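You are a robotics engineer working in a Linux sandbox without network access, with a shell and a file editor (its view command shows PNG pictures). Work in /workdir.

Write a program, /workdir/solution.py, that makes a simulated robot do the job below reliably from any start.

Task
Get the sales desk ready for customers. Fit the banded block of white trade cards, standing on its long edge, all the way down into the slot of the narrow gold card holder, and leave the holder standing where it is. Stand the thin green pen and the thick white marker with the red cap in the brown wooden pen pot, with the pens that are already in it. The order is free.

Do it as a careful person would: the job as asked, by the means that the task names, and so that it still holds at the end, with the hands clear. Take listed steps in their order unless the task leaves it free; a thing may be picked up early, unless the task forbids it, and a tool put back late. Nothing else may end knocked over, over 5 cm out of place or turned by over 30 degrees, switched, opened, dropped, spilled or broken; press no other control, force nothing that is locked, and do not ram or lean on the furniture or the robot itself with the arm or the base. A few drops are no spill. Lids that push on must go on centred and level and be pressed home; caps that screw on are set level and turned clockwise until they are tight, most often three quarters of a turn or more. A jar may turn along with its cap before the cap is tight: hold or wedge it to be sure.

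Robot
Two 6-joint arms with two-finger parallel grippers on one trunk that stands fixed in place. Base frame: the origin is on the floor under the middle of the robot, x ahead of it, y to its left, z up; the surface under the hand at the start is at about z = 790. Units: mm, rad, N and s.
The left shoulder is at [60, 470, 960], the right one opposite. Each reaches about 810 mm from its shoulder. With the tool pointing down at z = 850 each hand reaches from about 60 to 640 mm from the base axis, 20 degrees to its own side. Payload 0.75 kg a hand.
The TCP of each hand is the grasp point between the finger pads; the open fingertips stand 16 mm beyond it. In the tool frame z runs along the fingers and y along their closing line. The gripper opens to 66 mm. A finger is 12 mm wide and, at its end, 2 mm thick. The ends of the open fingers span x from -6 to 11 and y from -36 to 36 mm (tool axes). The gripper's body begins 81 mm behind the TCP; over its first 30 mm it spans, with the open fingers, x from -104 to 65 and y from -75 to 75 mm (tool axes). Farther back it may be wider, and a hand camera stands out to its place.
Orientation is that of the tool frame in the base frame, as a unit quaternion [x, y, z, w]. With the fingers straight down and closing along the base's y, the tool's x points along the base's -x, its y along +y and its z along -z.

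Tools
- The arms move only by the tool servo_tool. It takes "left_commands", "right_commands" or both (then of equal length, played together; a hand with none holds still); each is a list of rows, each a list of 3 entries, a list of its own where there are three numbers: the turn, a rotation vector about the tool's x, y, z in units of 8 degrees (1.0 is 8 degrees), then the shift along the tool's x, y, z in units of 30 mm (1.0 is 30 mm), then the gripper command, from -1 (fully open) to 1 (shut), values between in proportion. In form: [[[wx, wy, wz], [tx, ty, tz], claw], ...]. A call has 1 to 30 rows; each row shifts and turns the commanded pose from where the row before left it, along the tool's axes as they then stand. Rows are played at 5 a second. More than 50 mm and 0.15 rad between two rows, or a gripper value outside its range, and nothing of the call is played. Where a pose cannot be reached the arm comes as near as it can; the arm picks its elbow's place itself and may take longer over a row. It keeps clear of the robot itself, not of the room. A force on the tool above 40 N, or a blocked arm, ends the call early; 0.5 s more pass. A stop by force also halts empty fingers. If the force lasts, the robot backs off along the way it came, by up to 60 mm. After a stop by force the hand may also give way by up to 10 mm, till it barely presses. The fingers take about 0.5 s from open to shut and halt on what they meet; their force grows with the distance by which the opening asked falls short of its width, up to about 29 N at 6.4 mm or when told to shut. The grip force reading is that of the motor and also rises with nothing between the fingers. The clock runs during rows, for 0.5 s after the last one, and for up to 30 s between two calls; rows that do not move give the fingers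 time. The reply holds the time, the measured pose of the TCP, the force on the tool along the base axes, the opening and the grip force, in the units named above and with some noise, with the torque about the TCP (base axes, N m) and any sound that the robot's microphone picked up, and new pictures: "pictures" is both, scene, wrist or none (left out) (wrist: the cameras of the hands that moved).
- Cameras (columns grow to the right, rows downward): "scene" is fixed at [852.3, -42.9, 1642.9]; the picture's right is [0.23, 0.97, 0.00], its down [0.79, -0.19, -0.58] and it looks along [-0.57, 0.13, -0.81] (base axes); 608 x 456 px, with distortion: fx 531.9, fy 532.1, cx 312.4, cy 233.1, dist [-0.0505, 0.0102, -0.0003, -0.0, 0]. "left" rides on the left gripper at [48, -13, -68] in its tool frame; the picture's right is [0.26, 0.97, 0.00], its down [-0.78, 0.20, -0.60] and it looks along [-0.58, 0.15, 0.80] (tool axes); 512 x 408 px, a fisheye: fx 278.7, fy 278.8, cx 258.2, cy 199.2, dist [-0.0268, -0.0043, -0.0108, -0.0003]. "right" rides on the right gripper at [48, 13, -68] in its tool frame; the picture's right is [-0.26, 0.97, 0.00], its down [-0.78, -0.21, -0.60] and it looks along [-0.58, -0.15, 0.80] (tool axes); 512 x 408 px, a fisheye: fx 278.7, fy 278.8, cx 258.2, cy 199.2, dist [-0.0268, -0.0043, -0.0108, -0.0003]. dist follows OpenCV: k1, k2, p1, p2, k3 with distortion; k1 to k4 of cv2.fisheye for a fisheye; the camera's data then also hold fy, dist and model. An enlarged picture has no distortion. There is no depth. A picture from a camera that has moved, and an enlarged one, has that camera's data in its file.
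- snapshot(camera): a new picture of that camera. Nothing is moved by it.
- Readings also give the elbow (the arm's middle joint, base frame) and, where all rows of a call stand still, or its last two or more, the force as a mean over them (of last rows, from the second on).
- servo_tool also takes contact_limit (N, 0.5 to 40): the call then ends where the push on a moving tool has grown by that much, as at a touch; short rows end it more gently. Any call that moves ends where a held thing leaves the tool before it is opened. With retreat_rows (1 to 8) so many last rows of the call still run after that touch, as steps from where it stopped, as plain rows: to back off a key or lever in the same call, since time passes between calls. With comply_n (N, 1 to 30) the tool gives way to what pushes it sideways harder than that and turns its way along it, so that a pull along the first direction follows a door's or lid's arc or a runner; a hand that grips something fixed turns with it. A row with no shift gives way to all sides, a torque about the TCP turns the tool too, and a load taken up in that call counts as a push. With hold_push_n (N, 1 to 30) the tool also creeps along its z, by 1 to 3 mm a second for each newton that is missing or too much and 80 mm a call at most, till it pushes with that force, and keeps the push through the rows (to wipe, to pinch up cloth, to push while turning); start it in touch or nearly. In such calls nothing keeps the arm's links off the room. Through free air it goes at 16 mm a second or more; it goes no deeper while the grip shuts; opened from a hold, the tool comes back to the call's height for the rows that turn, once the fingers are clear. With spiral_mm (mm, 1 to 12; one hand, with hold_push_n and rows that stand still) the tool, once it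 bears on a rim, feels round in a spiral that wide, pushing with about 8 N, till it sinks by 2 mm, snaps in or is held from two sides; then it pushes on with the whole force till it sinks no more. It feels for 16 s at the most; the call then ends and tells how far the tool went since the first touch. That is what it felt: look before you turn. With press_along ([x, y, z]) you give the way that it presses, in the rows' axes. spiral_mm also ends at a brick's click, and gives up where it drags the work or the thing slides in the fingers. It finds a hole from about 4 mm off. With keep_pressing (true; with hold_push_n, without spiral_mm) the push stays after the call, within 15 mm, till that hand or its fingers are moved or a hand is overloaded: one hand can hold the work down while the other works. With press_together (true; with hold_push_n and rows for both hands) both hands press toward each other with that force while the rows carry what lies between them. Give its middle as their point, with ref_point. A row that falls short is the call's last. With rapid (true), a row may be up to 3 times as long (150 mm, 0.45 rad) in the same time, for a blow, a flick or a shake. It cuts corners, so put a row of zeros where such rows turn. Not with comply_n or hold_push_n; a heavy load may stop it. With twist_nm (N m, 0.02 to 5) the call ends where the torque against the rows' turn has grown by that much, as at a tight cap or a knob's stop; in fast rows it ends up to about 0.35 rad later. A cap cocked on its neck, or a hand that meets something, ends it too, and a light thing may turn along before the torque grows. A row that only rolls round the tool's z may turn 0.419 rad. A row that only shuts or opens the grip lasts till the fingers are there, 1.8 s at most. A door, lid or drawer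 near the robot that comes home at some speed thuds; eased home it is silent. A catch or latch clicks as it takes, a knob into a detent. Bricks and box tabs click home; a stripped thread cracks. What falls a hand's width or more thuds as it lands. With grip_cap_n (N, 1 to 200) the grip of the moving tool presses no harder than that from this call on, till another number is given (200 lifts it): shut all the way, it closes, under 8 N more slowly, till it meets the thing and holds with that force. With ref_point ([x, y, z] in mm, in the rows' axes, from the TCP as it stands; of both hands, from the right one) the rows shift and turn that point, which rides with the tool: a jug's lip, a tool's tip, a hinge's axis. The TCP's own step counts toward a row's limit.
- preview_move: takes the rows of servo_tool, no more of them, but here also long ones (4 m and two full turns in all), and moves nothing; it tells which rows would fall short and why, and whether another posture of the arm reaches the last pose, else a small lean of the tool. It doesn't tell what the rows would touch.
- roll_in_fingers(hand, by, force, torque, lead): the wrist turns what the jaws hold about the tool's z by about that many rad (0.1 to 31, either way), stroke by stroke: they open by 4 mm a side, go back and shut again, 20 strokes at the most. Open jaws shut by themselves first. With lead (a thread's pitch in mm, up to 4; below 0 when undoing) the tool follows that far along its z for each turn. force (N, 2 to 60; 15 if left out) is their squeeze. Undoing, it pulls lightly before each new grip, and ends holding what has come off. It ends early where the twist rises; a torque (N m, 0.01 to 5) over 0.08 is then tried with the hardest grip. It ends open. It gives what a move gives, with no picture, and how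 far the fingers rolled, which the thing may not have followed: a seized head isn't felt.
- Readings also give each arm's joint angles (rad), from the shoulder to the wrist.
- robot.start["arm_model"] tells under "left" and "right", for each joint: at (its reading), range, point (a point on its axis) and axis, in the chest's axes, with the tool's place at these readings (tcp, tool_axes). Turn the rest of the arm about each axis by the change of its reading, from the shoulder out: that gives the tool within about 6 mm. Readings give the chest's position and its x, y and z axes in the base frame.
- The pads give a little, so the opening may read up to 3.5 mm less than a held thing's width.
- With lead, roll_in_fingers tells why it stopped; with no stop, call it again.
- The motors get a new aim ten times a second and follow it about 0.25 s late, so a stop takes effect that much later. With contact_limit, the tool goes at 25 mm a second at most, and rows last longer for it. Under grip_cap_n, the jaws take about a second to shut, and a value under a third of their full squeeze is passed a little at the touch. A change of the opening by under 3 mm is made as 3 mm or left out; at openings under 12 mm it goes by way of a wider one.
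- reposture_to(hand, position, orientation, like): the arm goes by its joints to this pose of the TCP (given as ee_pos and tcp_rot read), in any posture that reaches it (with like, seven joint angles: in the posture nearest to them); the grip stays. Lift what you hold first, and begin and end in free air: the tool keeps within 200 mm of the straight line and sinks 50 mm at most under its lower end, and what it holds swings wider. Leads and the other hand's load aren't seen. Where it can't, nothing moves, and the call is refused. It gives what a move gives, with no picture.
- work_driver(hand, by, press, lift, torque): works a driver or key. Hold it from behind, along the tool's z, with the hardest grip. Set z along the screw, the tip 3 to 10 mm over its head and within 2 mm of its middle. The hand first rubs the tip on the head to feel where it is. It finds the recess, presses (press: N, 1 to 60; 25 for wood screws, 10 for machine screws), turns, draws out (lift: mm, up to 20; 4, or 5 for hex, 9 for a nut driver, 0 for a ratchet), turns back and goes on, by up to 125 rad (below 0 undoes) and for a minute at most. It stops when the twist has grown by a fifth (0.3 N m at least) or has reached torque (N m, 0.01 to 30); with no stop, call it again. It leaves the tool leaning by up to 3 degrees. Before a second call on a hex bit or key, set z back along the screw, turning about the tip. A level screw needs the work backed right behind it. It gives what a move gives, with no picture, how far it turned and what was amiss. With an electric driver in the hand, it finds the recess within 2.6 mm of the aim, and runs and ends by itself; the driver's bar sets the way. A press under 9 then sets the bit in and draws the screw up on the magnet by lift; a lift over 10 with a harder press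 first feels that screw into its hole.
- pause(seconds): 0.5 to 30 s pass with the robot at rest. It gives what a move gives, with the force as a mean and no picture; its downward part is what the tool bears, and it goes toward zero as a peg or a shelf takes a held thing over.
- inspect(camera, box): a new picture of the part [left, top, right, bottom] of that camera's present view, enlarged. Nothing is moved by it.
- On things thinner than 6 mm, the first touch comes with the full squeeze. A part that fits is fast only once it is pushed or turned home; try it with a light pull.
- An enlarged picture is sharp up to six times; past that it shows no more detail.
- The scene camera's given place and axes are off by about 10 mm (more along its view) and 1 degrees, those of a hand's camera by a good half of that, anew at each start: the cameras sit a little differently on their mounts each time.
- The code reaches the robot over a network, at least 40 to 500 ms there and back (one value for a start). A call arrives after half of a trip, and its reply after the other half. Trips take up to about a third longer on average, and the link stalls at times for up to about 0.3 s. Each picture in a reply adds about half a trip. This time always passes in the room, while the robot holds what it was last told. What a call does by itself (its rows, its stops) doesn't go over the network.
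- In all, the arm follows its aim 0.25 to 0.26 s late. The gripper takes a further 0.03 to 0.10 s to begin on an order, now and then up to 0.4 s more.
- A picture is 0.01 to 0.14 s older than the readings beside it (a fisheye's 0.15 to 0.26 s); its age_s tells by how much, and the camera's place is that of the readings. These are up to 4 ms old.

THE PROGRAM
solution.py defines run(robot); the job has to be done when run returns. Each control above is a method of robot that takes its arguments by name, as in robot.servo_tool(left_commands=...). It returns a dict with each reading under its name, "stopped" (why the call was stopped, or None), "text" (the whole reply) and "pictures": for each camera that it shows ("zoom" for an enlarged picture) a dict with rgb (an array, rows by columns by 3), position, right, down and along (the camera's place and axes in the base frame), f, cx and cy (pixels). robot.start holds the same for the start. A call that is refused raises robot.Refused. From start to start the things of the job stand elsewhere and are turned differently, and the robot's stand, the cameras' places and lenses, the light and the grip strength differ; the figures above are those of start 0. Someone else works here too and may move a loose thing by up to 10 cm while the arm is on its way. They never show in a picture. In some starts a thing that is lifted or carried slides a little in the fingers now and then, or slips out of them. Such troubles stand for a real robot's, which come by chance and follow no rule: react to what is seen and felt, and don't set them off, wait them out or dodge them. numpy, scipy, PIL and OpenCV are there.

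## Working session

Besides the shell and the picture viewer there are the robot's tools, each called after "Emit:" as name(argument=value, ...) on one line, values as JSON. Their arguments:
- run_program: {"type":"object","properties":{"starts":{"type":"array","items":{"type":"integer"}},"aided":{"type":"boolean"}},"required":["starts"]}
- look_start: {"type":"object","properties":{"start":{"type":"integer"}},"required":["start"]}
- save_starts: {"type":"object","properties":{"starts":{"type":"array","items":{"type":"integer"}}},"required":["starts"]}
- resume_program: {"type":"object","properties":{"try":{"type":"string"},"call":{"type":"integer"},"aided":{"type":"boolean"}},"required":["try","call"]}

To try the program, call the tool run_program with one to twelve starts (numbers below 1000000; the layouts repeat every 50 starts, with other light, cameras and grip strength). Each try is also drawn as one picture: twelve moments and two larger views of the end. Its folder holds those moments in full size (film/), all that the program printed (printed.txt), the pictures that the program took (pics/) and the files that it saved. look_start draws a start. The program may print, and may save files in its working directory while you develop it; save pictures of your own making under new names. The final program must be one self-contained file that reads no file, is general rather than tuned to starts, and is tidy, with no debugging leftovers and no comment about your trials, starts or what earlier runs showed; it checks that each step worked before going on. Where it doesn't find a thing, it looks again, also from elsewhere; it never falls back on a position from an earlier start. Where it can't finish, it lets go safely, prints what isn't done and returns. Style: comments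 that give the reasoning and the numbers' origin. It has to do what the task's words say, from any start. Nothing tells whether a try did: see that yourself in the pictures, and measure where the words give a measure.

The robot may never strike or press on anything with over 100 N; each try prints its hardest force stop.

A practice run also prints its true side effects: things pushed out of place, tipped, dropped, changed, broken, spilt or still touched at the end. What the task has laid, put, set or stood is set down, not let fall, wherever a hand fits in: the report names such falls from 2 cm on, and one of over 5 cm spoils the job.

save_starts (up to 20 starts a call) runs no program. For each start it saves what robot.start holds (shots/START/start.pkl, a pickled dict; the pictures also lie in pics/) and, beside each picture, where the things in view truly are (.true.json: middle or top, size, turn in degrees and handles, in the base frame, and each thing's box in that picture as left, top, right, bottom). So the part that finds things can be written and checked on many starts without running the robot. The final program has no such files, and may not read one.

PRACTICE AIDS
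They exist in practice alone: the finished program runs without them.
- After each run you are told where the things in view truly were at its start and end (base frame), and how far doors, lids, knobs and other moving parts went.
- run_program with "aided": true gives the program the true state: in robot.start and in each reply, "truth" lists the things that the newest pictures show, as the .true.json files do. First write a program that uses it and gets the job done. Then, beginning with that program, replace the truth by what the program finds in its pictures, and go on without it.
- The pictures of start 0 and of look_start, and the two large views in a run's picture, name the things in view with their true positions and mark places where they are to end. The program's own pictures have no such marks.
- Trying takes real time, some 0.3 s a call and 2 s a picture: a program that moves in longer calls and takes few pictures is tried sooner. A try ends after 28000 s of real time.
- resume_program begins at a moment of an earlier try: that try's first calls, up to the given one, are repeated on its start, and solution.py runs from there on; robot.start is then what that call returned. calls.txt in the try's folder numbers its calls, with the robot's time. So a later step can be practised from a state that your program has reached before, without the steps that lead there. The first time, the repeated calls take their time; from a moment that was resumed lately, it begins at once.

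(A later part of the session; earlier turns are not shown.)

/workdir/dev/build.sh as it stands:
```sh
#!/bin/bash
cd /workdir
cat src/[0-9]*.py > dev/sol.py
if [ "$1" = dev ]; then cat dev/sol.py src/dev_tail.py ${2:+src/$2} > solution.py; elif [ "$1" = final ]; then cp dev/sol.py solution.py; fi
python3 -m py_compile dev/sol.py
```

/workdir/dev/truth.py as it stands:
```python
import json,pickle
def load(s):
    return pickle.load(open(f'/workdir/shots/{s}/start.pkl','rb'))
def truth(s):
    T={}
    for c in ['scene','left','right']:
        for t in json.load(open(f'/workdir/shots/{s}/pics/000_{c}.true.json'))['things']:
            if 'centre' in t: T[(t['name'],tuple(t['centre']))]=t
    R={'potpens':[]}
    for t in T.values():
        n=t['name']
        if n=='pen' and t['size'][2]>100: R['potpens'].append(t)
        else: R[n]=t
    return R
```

```bash
cd /workdir && cat src/50_rig.py src/dev_tail.py; cat dev/t11.py
```

```text
# ---------------------------------------------------------------------------------------------------
# Arms and cameras
# ---------------------------------------------------------------------------------------------------

# Friction holds a joint until its command leads it by this much, and by 0.08 degrees more for each N m
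# that it bears: half the width of the loops that the joints' readings show in slow moves to and fro.
DEAD_BAND = np.array([0.14, 0.51, 0.08, 0.18, 0.19, 0.14]) * DEG
LIMB = Solid([(rod("z", -30, 335, 42, sides=8), "dark")])  # what an upper arm or a forearm hides from a camera


@cache
def hand_solid(gap):
    """What a hand hides from a camera: the fingers, made a little stouter, their rail, a block and the wrist."""
    parts = [finger(side, max(gap - 2, 0), (0, 75)) * [1.1, 1.03, 1] + [0, 0, 1] for side in (-1, 1)]
    parts += [box((-28, 28), (-78, 78), (-108, -70)), box((-108, 0), (-27, 27), (-143, -98)), rod("z", -200, -98, 33)]
    return Solid([(part, "dark") for part in parts])


def hand_balls(gap):
    """Balls (x, y, z, radius) that cover a hand, as its outlines show it from many sides. It is a cross."""
    fingers = []
    for depth, side in itertools.product((1, 4, 8, 13, 20, 28, 38, 50, 65), (-1, 1)):
        inner, outer = 0.3 + 0.076 * depth, 1.7 + 0.4 * depth
        radius = (outer - inner) / 2
        fingers += [(x, side * (gap / 2 + inner + radius), 16 - depth, radius)
                    for x in np.linspace(-2 - 0.32 * depth + radius, 8 + 0.21 * depth - radius, 3)]
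    rail = [*grid((-13, 13), np.linspace(-66, 66, 8), (-79, -96), [16]), *grid((-16, 16), (-25, 0, 25), [-93], [23])]
    block = [*grid((-92, -68), (-11, 11), (-112, -128), [19]), (-38, 0, -125, 26)]
    camera_and_wrist = [(50, 0, -82, 30), (0, 0, -125, 40), (0, 0, -160, 42), (0, 0, -205, 52)]
    return np.array(fingers + rail + block + camera_and_wrist)


def resample(chain, postures):
    """Postures along a path through `postures`, one for each row, which slow down toward every corner."""
    path = []
    for a, b in zip(postures, postures[1:]):
        shares = np.linspace(0, 1, 61)
        tools = chain.tool(a + shares[:, None] * (b - a))
        turns = np.linalg.norm(np.diff(tools[:, :3, :3], axis=0), axis=(1, 2)) / np.sqrt(2)
        lengths = np.maximum(np.linalg.norm(np.diff(tools[:, :3, 3], axis=0), axis=1), 270 * turns)
        lengths = np.r_[0, np.cumsum(np.maximum(lengths, 2.5 * abs(b - a).max()) + 1e-6)]
        # Steps grow from 8 to 30 mm (or 0.11 rad), well inside what a row may do.
        rate = 1 / np.minimum(30, 8 + 0.5 * np.minimum(lengths, lengths[-1] - lengths))
        rows = np.r_[0, np.cumsum(np.diff(lengths) * (rate[1:] + rate[:-1]) / 2)]
        count = int(rows[-1]) + 1
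        path += [a + share * (b - a) for share in np.interp(np.arange(1, count + 1) * rows[-1] / count, rows, shares)]


class Arm:
    """Moves one hand by its true pose, as the survey knows it."""

    def __init__(self, rig, side):
        self.rig, self.side, self.chain = rig, side, rig.survey.chains[side]
        self.play = rig.survey.play()
        self.aim = self.reading()  # the commanded pose, which the rows move on from
        self.lead = np.zeros(6)  # by how much each joint's command is ahead of it
        self.claw = -1.0

    def reading(self):
        return from_quaternion(self.rig.reply[f"{self.side}_tcp_rot"], self.rig.reply[f"{self.side}_ee_pos"])

    def joints(self):
        return np.array(self.rig.reply[f"{self.side}_joint angles"])[Chain.REAL]

    def gap(self):
        return self.rig.reply[f"{self.side}_finger_gap"]

    def error(self):
        return self.rig.survey.error(self.side, self.joints(), self.play)

    def posture(self):
        return self.joints() + self.error()

    def pose(self):
        return self.chain.tool(self.posture())

    def command(self, poses):
        """Lead the commanded pose through `poses`, in rows within the limits of 50 mm and 0.15 rad."""
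        poses = [pose for a, b in zip([self.aim, *poses], poses) for pose in line(a, b, 36)]
        for first in range(0, len(poses), 30):
            rows = []
            for pose in poses[first:first + 30]:
                step = (untwist(inverse(self.aim) @ pose) / np.repeat([8 * DEG, 30], 3)).round(6).tolist()
                rows.append([step[:3], step[3:], self.claw])
                self.aim = pose
            stopped = self.rig.call("servo_tool", **{f"{self.side}_commands": rows})["stopped"]
            if stopped:
                self.aim, self.lead = self.reading(), np.zeros(6)
                raise Setback(f"the {self.side} arm was stopped: {stopped}")

    def grip(self, gap):
        self.claw = float(np.clip(1 - 2 * gap / OPEN, -1, 1))
        self.command([self.aim] * 2)

    def relax(self):
        """Take the lead off the joints. Under it they would creep on by a millimetre a second."""
        if self.lead.any():
            joints, self.lead = self.chain.nearest(self.aim, self.joints()) - self.lead, np.zeros(6)
            self.command([self.chain.tool(joints)])

    def follow(self, postures, learning, limit):
        """Play true postures, one a row, with each joint's command a dead band ahead of it.

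        Of what each joint misses in the end, up to `limit`, the share `learning` is put down to the
        commanded pose not being where it was thought to be.
        """
        goals, leads = [self.joints()], []
        held, way, error = self.joints(), np.zeros(6), self.error()
        for posture in postures:
            goal = posture - self.rig.survey.error(self.side, posture - error, self.play)
            moving = abs(goal - held) > 0.06 * DEG  # one step of the readings
            way, held = np.where(moving, np.sign(goal - held), way), np.where(moving, goal, held)
            goals.append(goal)
            leads.append(way * (DEAD_BAND + 0.08 * DEG * abs(self.chain.loads(goal))))
        commands = np.array(goals) + [leads[0], *leads]  # the first row only takes up the slack
        self.command(self.chain.tool(commands))
        miss, self.lead = self.joints() - goals[-1], leads[-1]
        if abs(miss).max() < 0.5:
            self.aim = self.chain.tool(commands[-1] + learning * np.clip(miss, -limit, limit))
        else:
            # Passing a straight wrist, the arm has chosen the flipped posture.
            self.rig.call("reposture_to", hand=self.side, position=self.aim[:3, 3].tolist(),
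                          orientation=to_quaternion(self.aim), like=np.insert(goals[-1], 2, 0).tolist())

    def travel(self, postures):
        """Go through free air along true postures."""
        self.play = self.rig.survey.play()
        self.follow(resample(self.chain, [self.posture(), *postures]), 0.8, np.inf)

    def slide(self, target, step=7.0):
        """Move straight to a true pose. A hand that is held up must not learn to push much harder."""
        postures = [self.posture()]
        for pose in line(self.pose(), target, step):
            postures.append(self.chain.nearest(pose, postures[-1]))
        self.follow(postures[1:], 0.5, 0.6 * DEG)

    def above(self, target):
        return self.pose()[2, 3] - target[2, 3]

    def miss(self, target):
        """How far the hand is to the side of a pose. An angle counts by what it does at a pen's foot."""
        pose = self.pose()
        return max(np.linalg.norm((pose - target)[:2, 3]), 110 * apart(pose, target)[1])

    def settle(self, target, tolerance):
        """Line the hand up over a place. Each correction scatters by 1 to 2 mm, so it gets less fussy."""
        for allowed in tolerance * np.array([1, 1.2, 1.5, 2]):
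            if self.miss(target) < allowed and -3 < self.above(target) < 12:
                break
            self.slide(shift(z=np.clip(self.above(target), 0, 4)) @ target)

    def lower(self, target):
        """Go down in short stages, so that a hand that meets something can't press hard or stray far.

        The arm gives 1 mm for each 1.3 N, and a free hand ends within 2 or 3 mm of its aim.
        """
        stages = line(self.pose(), target, 20)
        for stage, slack in zip(stages, [4] * (len(stages) - 1) + [2]):
            self.slide(stage)
            if slack < self.above(stage) < 9:
                self.slide(stage)
            if self.above(stage) > 5 or self.miss(stage) > 8:
                self.rig.snags.append(target)
                raise Setback(f"the {self.side} hand is held up on its way down")


class Rig:
    """The two arms, the three cameras and the survey that ties them together."""

    def __init__(self, robot):
        self.robot, self.reply = robot, robot.start
        self.survey = Survey({side: Chain(side, robot.start) for side in SIDES})
        self.arms = {side: Arm(self, side) for side in SIDES}
        self.cameras, self.desk_colours, self.first_views = {}, {}, {}
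        self.snags = []  # the poses that a hand has failed to get down to
        for source in ("scene", *SIDES):
            picture = robot.start["pictures"][source]
            pose = shift(*picture["position"])
            left, _, right = np.linalg.svd(np.transpose([picture[axis] for axis in ("right", "down", "along")]))
            pose[:3, :3] = left @ right
            if source == "scene":
                self.cameras[source] = self.survey.frame(pose, spread(1.6, (12, 12, 20)))
            else:
                mount = inverse(self.arms[source].reading()) @ pose
                self.cameras[source] = self.survey.frame(mount, spread(0.7, (5, 5, 9)), source)
            self.first_views[source] = self.develop(source, picture)

    def call(self, name, **arguments):
        try:
            reply = getattr(self.robot, name)(**arguments)
        except self.robot.Refused as refusal:
            raise Setback(f"{name} was refused: {refusal}") from refusal
        if "left_ee_pos" in reply:
            self.reply = reply
        return reply

    def rest(self):
        """Bring both arms to a standstill. That also outlasts the age of a picture, up to 0.26 s."""
        for arm in self.arms.values():
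            arm.relax()

    def stances(self):
        return {side: Stance(arm.joints(), arm.play) for side, arm in self.arms.items()}

    def pose(self, frame, stances=None):
        return self.survey.locate(frame, stances or self.stances())[0]

    def develop(self, source, picture):
        view = View(source, picture, self.stances())
        colour = view.desk_colour(self.pose(self.cameras[source]), self.desk_colours.get(source))
        self.desk_colours.setdefault(source, colour)
        view.classify(colour)
        return view

    def snapshot(self, source):
        self.rest()
        return self.develop(source, self.call("snapshot", camera=source)["pictures"][source])

    def zoom(self, source, points):
        """An enlarged picture of the part of a camera's view that holds `points` (in the camera's frame)."""
        self.rest()
        whole = self.first_views[source]
        pixels = whole.pixels(points)
        low, high = np.maximum(pixels.min(0), 0), np.minimum(pixels.max(0), whole.size - 1)
        if (high - low).max() > 260:
            return self.snapshot(source)
        half = max((high - low).max() / 2, 40)  # six times is as far as enlarging helps
        middle = np.clip((low + high) / 2, half, whole.size - 1 - half)
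        corners = [int(value) for value in (*(middle - half), *(middle + half))]
        return self.develop(source, self.call("inspect", camera=source, box=corners)["pictures"]["zoom"])




# ======================= practice only =======================
import os, pickle, signal, sys, time, traceback
np.set_printoptions(precision=1, suppress=True, linewidth=200)
_NAMES = {'holder': 'card holder', 'pot': 'pen pot', 'cards': 'banded trade cards', 'pen': 'pen', 'marker': 'marker pen'}
_LOG, _T0, _TXT = [], time.time(), open('dev.txt', 'w')
_STATE = {'n': 0, 'ov': 0, 'truth': None, 't': 0}
def _say(*a):
    print(f"[{_STATE['n']} {_STATE['t']:.0f}s]", *a, file=_TXT, flush=True)
class _Stop(BaseException):
    pass
class _Spy:
    def __init__(s, robot):
        s._r, s.start, s.Refused = robot, robot.start, robot.Refused
        _LOG.append(('start', {}, s._pack(robot.start)))
    def _pack(s, r):
        r = dict(r)
        r['pictures'] = {k: {**p, 'rgb': cv2.imencode('.png', p['rgb'])[1]} for k, p in (r.get('pictures') or {}).items()}
        return r
    def __getattr__(s, name):
        def f(**k):
            _STATE['n'] += 1
            if _STATE['n'] > 750 or time.time() - _T0 > 2200: raise _Stop()
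            try: r = getattr(s._r, name)(**k)
            except s.Refused as e:
                _LOG.append((name, k, str(e))); _say('REFUSED', name, e); raise
            _LOG.append((name, k, s._pack(r)))
            _STATE['t'] = r.get('t', _STATE['t'])
            if r.get('truth') and r.get('pictures'): _STATE['truth'] = r['truth']
            if r.get('stopped'): _say('STOPPED', name, r['stopped'])
            return r
        return f
def _true(name):
    for t in _STATE['truth'] or []:
        if t['name'] == _NAMES[name] and 'centre' in t and not (name == 'pen' and t['size'][2] > 145 and t['size'][1] < 11.5): return t
def _wrapm(cls, name, after):
    old = getattr(cls, name)
    def new(self, *a, **k):
        r = old(self, *a, **k); after(self, r, *a, **k); return r
    setattr(cls, name, new)
_LAST = {}
def _glimpse(self, g, thing, source, reach=None, least=0.3):
    _LAST.clear(); _LAST['g'] = g
    if g and least < 0.2: _measure(self, 'glimpse', thing, source)
_wrapm(Scout, 'glimpse', _glimpse)
_wrapm(Scout, 'outline', lambda s, r, t, g, e, sg: _LAST.update(fit=r, sg=sg[3:].max()))
def _measure(self, r, thing, source, **k):
    g, fit, txt = _LAST.get('g'), _LAST.get('fit'), ''
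    if g is None: return _say(f'{thing.name}/{source} hidden')
    view = g.view
    _STATE['ov'] += 1
    im = view.rgb.astype(np.uint8).copy()
    P = fit.pose if fit else self.survey.relate(self.rig.cameras[source], thing.frame, view.stances)[0] @ inverse(thing.rest) @ planar(*g.move) @ thing.rest
    for x, y in view.pixels(apply(P, thing.shape.edges(inverse(P)[:3, 3])[0])):
        if abs(x) < 2000 and abs(y) < 2000: cv2.circle(im, (int(x * 16), int(y * 16)), 10, (0, 255, 255) if fit else (255, 0, 255), -1, cv2.LINE_AA, 4)
    if fit: txt = f"sg {_LAST['sg']:.1f} sh {fit.share:.2f} n {fit.count}"
    if r is True:
        s = self.survey.sightings[-1]; m = self.survey.residual(s)[0]; P = self.pose(thing.name); c = apply(P, thing.shape.middle)
        txt += f' res {m @ s.weight @ m:.0f} f{thing.frame.block.start} at {c.round()} yaw {np.degrees(np.arctan2(P[1, 0], P[0, 0])):.0f}'
        t = _true(thing.name)
        if t: txt += f" err {c - t['centre']}"
        if thing.name == 'pot':
            for p in view.pixels(apply(fit.pose, POT_PENS[self.pot_doubts == 0, 3])): cv2.circle(im, (int(p[0]), int(p[1])), 1, (0, 255, 0), -1)
    os.makedirs('ov', exist_ok=True); cv2.imwrite(f"ov/{_STATE['ov']:03d}.jpg", im[..., ::-1])
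    _say(f"#{_STATE['ov']} {thing.name}/{source}", r, f'q {g.quality:.2f}/{g.weakest:.2f}/{g.exposed:.2f} mv {np.hypot(*g.move[:2]):.0f},{g.move[2] / DEG:.0f}', txt)
_wrapm(Scout, 'measure', lambda s, r, t, src, **k: _measure(s, r, t, src))
def _runs(s):
    a = np.round(np.degrees(np.arctan2(*s.pot_pens()[:, 1, 1::-1].T))).astype(int) % 360
    return ' '.join(f'{g[0]}-{g[-1]}' for g in np.split(a, np.flatnonzero(np.diff(a) > 3) + 1) if len(g))
_wrapm(Job, 'study_pot', lambda s, r: _say('POTPENS', _runs(s.scout), 'doubt', s.scout.pot_doubts.sum()))
_wrapm(Job, 'let_go', lambda s, r, k, h: _say('LET GO', k.name, h and untwist(s.seats[k.name])[3:]))
_wrapm(Job, 'check_home', lambda s, r, k: k.name in s.seats and _say('IS_HOME', k.name, k.name in s.verified, (inverse(s.scout.pose(k.home)) @ s.scout.pose(k.name))[:3, 3]))
_wrapm(Scout, 'find_monitor', lambda s, r: _say('MONITOR', s.monitor[:2, 3], s.things['pot'].frame and (s.monitor - s.pose('pot'))[:2, 3] - [117, -450]))
_wrapm(Arm, 'slide', lambda s, r, t, *a: _STATE.setdefault('miss', []).append(f'{s.miss(t):.1f}/{s.above(t):.0f}'))
_wrapm(Planner, 'onward', lambda s, r, *a: len(a[3]) > 1 and r[0].tool is not None and _say('ONWARD', r[1], _desc(r[0])))
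def _desc(m):
    R = m.tool[:3, :3]
    return f"{m.side[0]} {m.cost:.1f} p{m.tool[:3, 3].round()} tilt{np.degrees(np.arccos(-R[2, 2])):.0f} hd{np.degrees(np.arctan2(R[1, 2], R[0, 2])):.0f} q{np.degrees(m.posture[3:]).round()}"
_wrapm(Planner, 'pick', lambda s, r, *a, **k: _say('PLAN', s.kind.name, f'{r.cost:.1f}', _desc(r.pick), '| HOME' if r.last else '| relay', _desc(r.put)))
_wrapm(Arm, 'lower', lambda s, r, t: _say('lowered', s.side, (s.pose() - t)[:3, 3], f'{apart(s.pose(), t)[1] / DEG:.1f}deg F', s.rig.reply[s.side + '_ft_force'], 'misses', *_STATE.pop('miss', [])))
_wrapm(Arm, 'grip', lambda s, r, g: g < 60 and _say('grip', s.side, f'{g:.0f} ->', s.gap()))
_wrapm(Scout, 'hunt', lambda s, r, t, v, *a: r or _say('hunt failed', t.name, v.source))
_wrapm(Job, 'prepare', lambda s, r: _say('PREPARED', 'spots', len(s.scout.free_spots()[0]),
       *[f'\n   {a} off {s.survey.values[s.survey.offsets[a]] / DEG} mount {s.mount(a)[:3, 3]}' for a in SIDES]))
_print = print
def print(*a, **k):
    _print(*a, **k)
    if 'file' not in k: _print(f"[{_STATE['n']}] PRINT", *a, file=_TXT, flush=True)
_run = run
def run(robot):
    def alarm(*a): raise _Stop()
    try: signal.signal(signal.SIGALRM, alarm); signal.alarm(2400)
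    except Exception as e: _say('no alarm', e)
    try: _run(_Spy(robot))
    except BaseException:
        _say(traceback.format_exc()); _print('EXCEPTION', traceback.format_exc()[-400:])
    finally:
        _say('END real', round(time.time() - _T0), 'cpu', round(time.process_time()), 'MB', __import__('resource').getrusage(0).ru_maxrss // 1024)
        pickle.dump(_LOG, open('log.pkl', 'wb'))
import sys,time;sys.path.insert(0,'/workdir/dev')
from sol import *
from truth import *
np.set_printoptions(precision=0,suppress=True,linewidth=200)
st=load(0);chains={s:Chain(s,st) for s in SIDES}
NAMES={'holder':'card holder','pot':'pen pot','cards':'banded trade cards','pen':'pen','marker':'marker pen'}
def layout(s):
    T=truth(s);P={}
    if 'pen pot' not in T and T['potpens']: T['pen pot']=dict(centre=np.round(np.mean([t['centre'] for t in T['potpens']],0)/50)*50+[13,0,0],yaw=0)
    for n,m in NAMES.items():
        if m not in T: return None
        P[n]=shift(z=DESK+{'cards':27,'pen':5,'marker':8.7}.get(n,0))@planar(*T[m]['centre'][:2],T[m]['yaw']*DEG*(n!='pot'))
    return P
def obstacles(P,skip):
    O=[block_obstacle(P['holder'],c) for c in HOLDER_PARTS[:5]]+[Obstacle(P['pot']@shift(z=57.5),np.array([4,0,57.5]),0,44)]
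    for a in (23,113,203,293):
        for d in(-3,3):
            M=P['pot']@turn('z',(a+d)*DEG);O.append(rod_obstacle(apply(M,[12,0,11]),apply(M,[39,0,150]),5.5,True))
    for n in('cards','pen','marker'):
        if n not in skip: O.append(block_obstacle(P[n],SHAPES[n].corners))
    M=P['pot']@shift(117,-450);O+=[block_obstacle(M,c) for c,_ in MONITOR.parts]
    O.append(block_obstacle(P['pot'],box((50,400),(70,600),(0,400))))
    return O
def desc(m):
    R=m.tool[:3,:3];return f"{m.side[0]} {m.cost:.1f} t{np.degrees(np.arccos(-R[2,2])):.0f} l{np.degrees(np.arcsin(abs(R[2,1]))):.0f} hd{np.degrees(np.arctan2(R[1,2],R[0,2])):.0f}"
for s in range(int(sys.argv[1]),int(sys.argv[2])):
    P=layout(s)
    if P is None: print(s,'incomplete');continue
    def spots():
        S=grid(np.arange(P['pot'][0,3]-293+90,600,30),np.arange(-300,200,30));return S,np.zeros(len(S))
    done=[];extra=[]
    if len(sys.argv)>4: P['cards']=P['cards']@shift(z=-27)@KINDS[0].rests[int(sys.argv[4])]
    for kind in KINDS[:1 if len(sys.argv)>4 else 3]:
        t0=time.time();done.append(kind.name)
        pl=Planner(kind,chains,obstacles(P,done)+extra,P[kind.home],spots(),[])
        try:
            c,a,G,_,b,_=pl.pick(P[kind.name]);X=b.tool@inverse(G);rel=inverse(P[kind.home])@X
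            direct=b.height!=PICK_HEIGHT
            o=f"{c:.1f} | {desc(a)} | {'HOME' if direct else 'relay'} {desc(b)}"
            for _ in range(3):
                if b.height!=PICK_HEIGHT: break
                c,a,G,_,b,_=pl.pick(X);o+=f" at {X[:2,3]} || {desc(a)} | {desc(b)}";X=b.tool@inverse(G);rel=inverse(P[kind.home])@X
            o+=f" az{np.degrees(np.arctan2(rel[1,3],rel[0,3])):.0f} r{np.hypot(*rel[:2,3]):.0f} z{rel[2,3]:.0f}"
            if kind.name=='marker': extra=[rod_obstacle(*apply(X,[[-58,0,0],[58,0,0]]),14,True)]
        except Setback as e: o=str(e)
        print(s,kind.name,o if len(sys.argv)>3 else o[:5]+('R' if 'relay' in o else ' '),f'{time.time()-t0:.0f}s',end='\n' if len(sys.argv)>3 or kind.name=='pen' else '   ',flush=True)
```

```bash
cd /workdir && export OMP_NUM_THREADS=1 && bash dev/build.sh dev && cp dev/sol.py dev/sol012.py && rm -rf dev/src_012 && cp -r src dev/src_012 && cat dev/fake.py | head -60 && timeout 400 python3 dev/fake.py 3 2>&1 | tail -15
```

```text
"""Smoke test: a kinematic robot which always shows the start pictures."""
import sys,os;sys.path.insert(0,'/workdir');sys.path.insert(0,'/workdir/dev');os.makedirs('/tmp/fk',exist_ok=True);os.chdir('/tmp/fk')
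import solution as S, numpy as np, cv2
from truth import *
class R:
    class Refused(Exception):pass
    def __init__(s,n):
        s.start=load(n);s.st={k:v for k,v in s.start.items() if k!='pictures'};s.ch={a:S.Chain(a,s.start) for a in S.SIDES};s.n=0
        s.aim={a:S.from_quaternion(s.st[a+'_tcp_rot'],s.st[a+'_ee_pos']) for a in S.SIDES}
    def rep(s,**k): return dict(s.st,stopped=None,**k)
    def pause(s,seconds): return s.rep()
    def snapshot(s,camera): return s.rep(pictures={camera:s.start['pictures'][camera]})
    def inspect(s,camera,box):
        p=dict(s.start['pictures'][camera]);k=4;l,t,r,b=box
        p['rgb']=cv2.resize(p['rgb'][t:b,l:r],None,fx=k,fy=k,interpolation=cv2.INTER_CUBIC);p['f']*=k;p['fy']*=k;p['cx']=(p['cx']-l+.5)*k-.5;p['cy']=(p['cy']-t+.5)*k-.5
        return dict(pictures={'zoom':p})
    def servo_tool(s,**k):
        for a in S.SIDES:
            for w,t,c in k.get(a+'_commands',[]):
                assert np.linalg.norm(w)*8*S.DEG<.15 and np.linalg.norm(t)*30<50,(w,t)
                s.aim[a]=s.aim[a]@S.twist(np.r_[np.array(w)*8*S.DEG,np.array(t)*30])
                q=s.ch[a].nearest(s.aim[a],np.array(s.st[a+'_joint angles'])[S.Chain.REAL]);s.st[a+'_joint angles']=list(np.insert(q,2,0))
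                s.st[a+'_ee_pos']=list(s.aim[a][:3,3]);s.st[a+'_tcp_rot']=S.to_quaternion(s.aim[a]);s.st[a+'_finger_gap']=33*(1-c)
        return s.rep()
S.run(R(int(sys.argv[1])))
```

```bash
cd /workdir && cat src/70_scout.py
```

```text
# ---------------------------------------------------------------------------------------------------
# Finding and measuring the things
# ---------------------------------------------------------------------------------------------------

# The plane in front of the robot, as far as the hands can work, in steps of half the thinnest thing's width.
AREA_XS, AREA_YS = np.arange(200, 760, 5), np.arange(-560, 480, 5)
AREA = grid(AREA_XS, AREA_YS)
# Directions round the pot, and points on a pen that leans on the rim there: it stands 12 mm from the
# middle, leans out by 11 degrees and ends 35 mm over the rim.
POT_AZIMUTHS = circle(3)
POT_PEN_HEIGHTS = np.array([11, 124, 131, 138, 145, 150])
POT_PENS = apply(turn("z", POT_AZIMUTHS), np.c_[12 + 0.194 * (POT_PEN_HEIGHTS - POT_FLOOR), [0] * 6, POT_PEN_HEIGHTS])

# The best match of a thing's template near its expected place: the move (x, y, yaw) that leads there,
# the share of the thing that the camera can see, how well that share matches (1 = perfectly), and how
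# well the worst of its paints does.
Glimpse = namedtuple("Glimpse", "view move exposed quality weakest")


class Thing:
    """Its frame is None while it is lost. `rest` is its pose on the plane in which it is free to move."""

    def __init__(self, name, rests=(np.eye(4),)):
        self.name, self.shape, self.rests = name, SHAPES[name], rests
        self.frame, self.rest = None, rests[0]

    def hand(self):
        return self.frame and self.frame.side


class Scout:
    def __init__(self, rig):
        self.rig, self.survey = rig, rig.survey
        self.things = {name: Thing(name) for name in ("holder", "pot")}
        self.things.update({kind.name: Thing(kind.name, kind.rests) for kind in KINDS})
        self.wide_views = list(rig.first_views.values())
        # For each direction round the pot: 0 where no pen leans, else how much another look there is worth.
        self.pot_doubts = np.ones(len(POT_AZIMUTHS))
        self.monitor = None

    def pose(self, name):
        return self.rig.pose(self.things[name].frame)

    def desk_in(self, view):
        return inverse(self.rig.pose(self.rig.cameras[view.source], view.stances)) @ shift(z=DESK)

    def expect(self, thing, pose, rest, degrees, millimetres, side=None, loose=1):
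        """Start afresh from a guess that is this good within the plane of `rest`, and tight across it."""
        axes = abs(rest[:3, :3].T)
        sigmas = spread(axes @ [0.3 * loose, 0.3 * loose, degrees], axes @ [millimetres, millimetres, 0.4 * loose])
        thing.frame, thing.rest = self.survey.frame(pose, sigmas, side), rest
        if thing.name == "pot":
            self.pot_doubts[:] = 1

    def moved(self, thing, move):
        return self.survey.local(thing.frame) @ inverse(thing.rest) @ planar(*move) @ thing.rest

    def cover(self, source, thing, stances):
        """A test for points in a camera's frame: does an arm or another thing hide them?"""
        camera = self.rig.pose(self.rig.cameras[source], stances)
        solids = [(other.shape, self.rig.pose(other.frame, stances))
                  for other in self.things.values() if other.frame and other is not thing]
        for side, arm in self.rig.arms.items():
            joints, play = stances[side]
            _, upper, _, fore, _, _, tool = arm.chain.frames(joints + self.survey.error(side, joints, play))
            solids += [(LIMB, upper), (LIMB, fore), (hand_solid(round(arm.gap())), tool)]
        if self.monitor is not None:
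            solids.append((MONITOR, self.monitor))
        solids = [(solid, inverse(pose) @ camera) for solid, pose in solids]
        return lambda points: np.any([solid.cast(pose[:3, 3], apply(pose, points))[0] < 0.997
                                      for solid, pose in solids], axis=0)

    def in_sight(self, source, thing, stances, points):
        """Which of some points, in a camera's frame, are in its view and not hidden by anything else."""
        whole = self.rig.first_views[source]
        return whole.shows(whole.pixels(points)) & (points[:, 2] > 20) & ~self.cover(source, thing, stances)(points)

    def exposed(self, source, thing, stances):
        """The share of a thing that a camera can see, and the template of that share."""
        pose, _ = self.survey.relate(self.rig.cameras[source], thing.frame, stances)
        points, layers, weights = thing.shape.template(inverse(pose)[:3, 3])
        weights = weights * self.in_sight(source, thing, stances, apply(pose, points))
        share = weights[layers < len(PAINTS)].sum()
        return share, (points, layers, weights / max(share, 0.01))

    def glimpse(self, thing, source, reach=None, least=0.3):
        """Search a close-up for a thing, around where it is expected. None if too little of it would show."""
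        self.rig.rest()
        shape, stances = thing.shape, self.rig.stances()
        exposed, template = self.exposed(source, thing, stances)
        if exposed < least:
            return None
        pose, sigmas = self.survey.expect(self.rig.cameras[source], thing.frame, stances)
        swing = 10 * DEG if reach else min(3 * abs(thing.rest[2, :3]) @ sigmas[:3] + 4 * DEG, 35 * DEG)
        reach = reach or min(3 * sigmas[3:].max() + 7, 70)
        margin = 0.7 * reach + (45 if thing.name == "pot" else 5)  # the pens in the pot are wanted too
        view = self.rig.zoom(source, apply(pose, grid(*zip(shape.low - margin, shape.high + margin))))
        yaws = [0.0] if thing.name == "pot" else around(swing, 4 * DEG)
        plane, spots = pose @ inverse(thing.rest), grid(around(reach, 3), around(reach, 3))
        quality, *move = view.search(shape, plane, thing.rest, spots, yaws, 3, 2, template)[0]
        points, layers, weights = template
        ratings = view.rate(apply(plane @ planar(*move) @ thing.rest, points), layers)
        shares, sums = (np.bincount(layers, values)[:len(PAINTS)] for values in (weights, weights * ratings))
        return Glimpse(view, move, exposed, quality, (sums[shares > 0.05] / shares[shares > 0.05]).min())

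    def measure(self, thing, source, reach=None, strict=False):
        """Look at a thing where it is expected. True: measured. False: it isn't there. None: can't tell.

        A mere candidate is judged strictly: most of it has to show, with each of its paints.
        """
        glimpse = self.glimpse(thing, source, reach, 0.5 if strict else 0.3)
        if glimpse is None:
            return None
        view, camera = glimpse.view, self.rig.cameras[source]
        pose, sigmas = self.survey.expect(camera, thing.frame, view.stances)
        promising = glimpse.quality > 0.55 and glimpse.weakest > 0.3 if strict else glimpse.quality > 0.3
        fit = self.outline(thing, glimpse, pose, sigmas) if promising else None
        if fit is None or fit.share < (0.55 if strict else 0.45) or fit.count < 25:
            return False if glimpse.exposed > 0.5 and glimpse.quality < 0.3 else None
        sighting = self.survey.sighting(camera, thing.frame, view.stances, fit)
        x, y, yaw = glimpse.move
        far = np.hypot(x, y) > 3 * sigmas[3:].max() + 3 or abs(yaw) > 3 * abs(thing.rest[2, :3]) @ sigmas[:3] + 4 * DEG
        if far and self.survey.surprise(sighting) > 40:
            self.expect(thing, self.moved(thing, glimpse.move), thing.rest, 6, 15, thing.hand())
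            sighting = sighting._replace(thing=thing.frame)
        self.survey.add(sighting)
        if thing.name == "pot":
            self.note_gaps(view)
        return True

    def outline(self, thing, glimpse, expected, sigmas):
        """The best of several edge fits, from where the template matched and from where it was expected."""
        found = expected @ inverse(thing.rest) @ planar(*glimpse.move) @ thing.rest
        doubt = np.minimum(1.5 * sigmas, spread(3, 15)) + spread(0.4, 1.5)
        hidden = self.cover(glimpse.view.source, thing, glimpse.view.stances)
        fits = [glimpse.view.fit(thing.shape, start, doubt, hidden, window)
                for start, window in ((found, 5), (found, 2.5), (found, 1.2), (expected, 2.5))]
        return max((fit for fit in fits if fit), key=lambda fit: fit.share * fit.count ** 0.3, default=None)

    def hunt(self, thing, view, rests):
        """Search a whole picture for a thing on the desk, and take a closer look at the best candidates."""
        plane, desk_top = self.desk_in(view), self.desk_top()
        yaws = [0.0] if thing.name == "pot" else circle(10)
        candidates = []
        for rest in rests:
            spots = view.likely(thing.shape, plane, rest, desk_top)
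            if len(spots):
                candidates += [(*found, rest) for found in view.search(thing.shape, plane, rest, spots, yaws, 5, 5)]
        for score, x, y, yaw, rest in sorted(candidates, key=lambda each: -each[0])[:4]:
            if score > 0.2:
                self.expect(thing, shift(z=DESK) @ planar(x, y, yaw) @ rest, rest, 10, 60)
                if self.measure(thing, view.source, reach=12, strict=True):
                    return True
        thing.frame = None
        return False

    def search(self, thing, sources):
        """Hunt for a thing with these cameras: as it last stood and, failing that, toppled."""
        first = [thing.rest if any(thing.rest is rest for rest in thing.rests) else thing.rests[0]]
        others = [rest for rest in thing.rests if rest is not first[0]]
        snapshot = cache(self.rig.snapshot)
        return any(self.hunt(thing, snapshot(source), rests) for rests in (first, others) for source in sources)

    def measure_fingers(self, side):
        """The open fingers tell where on the hand its camera sits, in the picture that sets them off best."""
        camera, frame = self.rig.cameras[side], self.survey.frame(np.eye(4), spread(0.01, 0.01), side)
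        spots, fits = grid(around(20, 1.6), around(20, 1.6)), []
        for view in (view for view in self.wide_views if view.source == side):
            pose, sigmas = self.survey.expect(camera, frame, view.stances)
            for plane in shift(z=around(21, 7)) @ pose:
                scores = view.match(FINGERS, plane, np.eye(4), spots, 0)
                fits.append((view, view.fit(FINGERS, plane @ shift(*spots[scores.argmax()]), sigmas, None, 2.5)))
        # A right fit has over 90 % of its samples on edges; one that follows a seam of the desk has under 70 %.
        fits = [(view, fit) for view, fit in fits if fit and fit.share > 0.8]
        if fits:
            view, fit = max(fits, key=lambda each: each[1].share * each[1].count ** 0.1)
            self.survey.add(self.survey.sighting(camera, frame, view.stances, fit))

    def find_monitor(self):
        """The monitor is where all wide pictures together show the most of a dark panel on a foot."""
        spots = grid(np.arange(500, 950, 10), np.arange(-550, 200, 15))
        tiles, scores = np.floor(spots / [60, 150]), np.zeros(len(spots))
        for view, tile in itertools.product(self.wide_views, np.unique(tiles, axis=0)):
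            group = (tiles == tile).all(1)
            scores[group] += view.match(MONITOR, self.desk_in(view), np.eye(4), spots[group], 0)
        self.monitor = shift(*spots[scores.argmax()], DESK)

    def against_desk(self, source, stances):
        """For each direction round the pot: would a camera see a pen that leans there against the desk?"""
        pot = self.things["pot"]
        pose, _ = self.survey.relate(self.rig.cameras[source], pot.frame, stances)
        eye, tops = inverse(pose)[:3, 3], POT_PENS[:, 3]
        clear = (unit(eye - tops)[:, 2] > 0.35) & (pot.shape.cast(eye, tops)[1] == MISS)
        return clear & self.in_sight(source, pot, stances, apply(pose, tops))

    def note_gaps(self, view):
        """No pen leans where something pale shows through. A shiny clip is pale too, but under 4 mm wide."""
        pose, _ = self.survey.relate(self.rig.cameras[view.source], self.things["pot"].frame, view.stances)
        seen = apply(pose, POT_PENS[:, 1:5])
        pixels = view.pixels(seen)
        pale = view.colours[PAINT["desk"]] + view.colours[PAINT["white"]] > 40
        room = sample(cv2.distanceTransform(pale.astype(np.uint8), cv2.DIST_L2, 5), pixels)
        free = (room * np.linalg.norm(seen, axis=2) / view.lens["f"] > 2) & view.shows(pixels)
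        self.pot_doubts *= (free.sum(1) < 2) * np.where(self.against_desk(view.source, view.stances), 0.25, 1)

    def pot_pens(self):
        """Rods, in the pot's frame, wherever a pen may lean.

        A pen's half width and the 2 mm above put its middle over 9 degrees from a gap. Seen edge-on,
        it blurs into a stretch of up to 70 degrees, but is then near the middle of that.
        """
        turns = POT_AZIMUTHS[self.pot_doubts == 0] - POT_AZIMUTHS[:, None]
        ahead, behind = ((way * turns % (2 * np.pi)).min(1, initial=2 * np.pi) / DEG for way in (1, -1))
        half = (ahead + behind) / 2
        leeway = np.clip(half - 10, 2, np.where(half < 35, 7, np.inf))
        return POT_PENS[(half > 4) & (abs(ahead - behind) / 2 < leeway)][:, [0, -1]]

    def bare_desk(self):
        """A map of the area that is 1 where wide pictures show the bare desk. Specks of its colour don't count."""
        bare = np.zeros(len(AREA), bool)
        for view in self.wide_views:
            pixels = view.pixels(apply(self.desk_in(view), np.c_[AREA, np.zeros(len(AREA))]))
            bare |= (view.paint(PAINT["desk"], pixels[None])[0] > 0.5) & view.shows(pixels)
        bare = bare.reshape(len(AREA_XS), -1).astype(np.uint8)
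        bare = cv2.morphologyEx(bare, cv2.MORPH_OPEN, np.ones((7, 7), np.uint8))
        return cv2.morphologyEx(bare, cv2.MORPH_CLOSE, np.ones((9, 9), np.uint8))  # across seams and glints

    def desk_top(self):
        """The spots within the outline of the desk: pale drawers and the floor beside it can mimic the cards."""
        _, patches, statistics, _ = cv2.connectedComponentsWithStats(self.bare_desk())
        sizes = statistics[:, cv2.CC_STAT_AREA] * (np.arange(len(statistics)) > 0)
        hull = ConvexHull(AREA[(sizes >= 0.15 * sizes.max())[patches.ravel()]])
        return AREA[(AREA @ hull.equations[:, :2].T + hull.equations[:, 2] < 1).all(1)]

    def free_spots(self):
        """Places with bare desk all round them, each with a cost that keeps away from the desk's edges."""
        bare = np.pad(binary_fill_holes(self.bare_desk()), 1).astype(np.uint8)  # the holes are things and glints
        inland = 5 * cv2.distanceTransform(bare, cv2.DIST_L2, 5)[1:-1, 1:-1].ravel()
        keep = (inland >= 80) & (AREA % 30 == 0).all(1) & (abs(AREA[:, 1]) < 220)
        return AREA[keep], 3 * ramp(inland[keep], 130, 80)

    def obstacles(self, without=None):
        """The robot's stand, the monitor and the things on the desk. The goods behind the pot are fenced off."""
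        obstacles = [block_obstacle(np.eye(4), box((-300, 190), (-700, 700), (0, 900)))]
        if self.monitor is not None:
            obstacles += [block_obstacle(self.monitor, corners) for corners, _ in MONITOR.parts]
        for name, thing in self.things.items():
            if not thing.frame or thing.hand() or name == without:
                continue
            pose = self.pose(name)
            if name == "holder":
                obstacles += [block_obstacle(pose, corners) for corners in HOLDER_PARTS[:5]]
            elif name == "pot":
                half = np.array([POT_OUTSIDE - POT_INSIDE, 0, POT_RIM]) / 2
                obstacles.append(Obstacle(pose @ shift(z=half[2]), half, 0, POT_INSIDE + half[0]))
                obstacles += [rod_obstacle(*apply(pose, ends), 5.5, True) for ends in self.pot_pens()]
                obstacles.append(block_obstacle(shift(*pose[:3, 3]), box((50, 400), (70, 600), (0, 400))))
            elif name == "cards":
                obstacles.append(block_obstacle(pose, thing.shape.corners))
            else:
                # One that stands in the pot has leant over a little since it was let go.
                (length, radius, _), standing = thing.shape.high, abs(pose[2, 0]) > 0.7
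                ends = apply(pose, [[radius - length, 0, 0], [length - radius, 0, 0]])
                obstacles.append(rod_obstacle(*ends, radius + 5 * standing, standing))
        return obstacles
```

```bash
cd /workdir && grep -v "hidden\|#[0-9]* " /tmp/fk/dev.txt | cut -c1-170 | tail -25; wc -l /tmp/fk/dev.txt
```

```text
[96 0s] PLAN cards 12.5 r 2.8 p[418. -67. 843.] tilt50 hd115 q[  55.   67. -109.] | HOME r 9.7 p[546.  51. 847.] tilt52 hd60 q[ 29.  28. -13.]
[104 0s] hunt failed cards scene
[109 0s] hunt failed cards left
[109 0s] hunt failed cards scene
[113 0s] hunt failed cards left
[122 0s] hunt failed cards scene
[127 0s] hunt failed cards left
[132 0s] hunt failed cards right
[133 0s] PLAN cards 12.5 r 2.8 p[410. -48. 843.] tilt50 hd115 q[  56.   66. -107.] | HOME r 9.7 p[546.  51. 847.] tilt52 hd60 q[ 29.  28. -13.]
[141 0s] hunt failed cards scene
[146 0s] hunt failed cards left
[146 0s] hunt failed cards scene
[150 0s] hunt failed cards left
[159 0s] hunt failed cards scene
[164 0s] hunt failed cards left
[169 0s] hunt failed cards right
[170 0s] PLAN cards 12.5 r 2.8 p[410. -48. 843.] tilt50 hd115 q[  56.   66. -107.] | HOME r 9.7 p[546.  51. 847.] tilt52 hd60 q[ 29.  28. -13.]
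[178 0s] hunt failed cards scene
[183 0s] hunt failed cards left
[183 0s] hunt failed cards scene
[187 0s] hunt failed cards left
[187] PRINT Setback: can't catch up with the cards.
[200 0s] hunt failed cards scene
[205 0s] hunt failed cards left
[210 0s] hunt failed cards right
193 /tmp/fk/dev.txt
```

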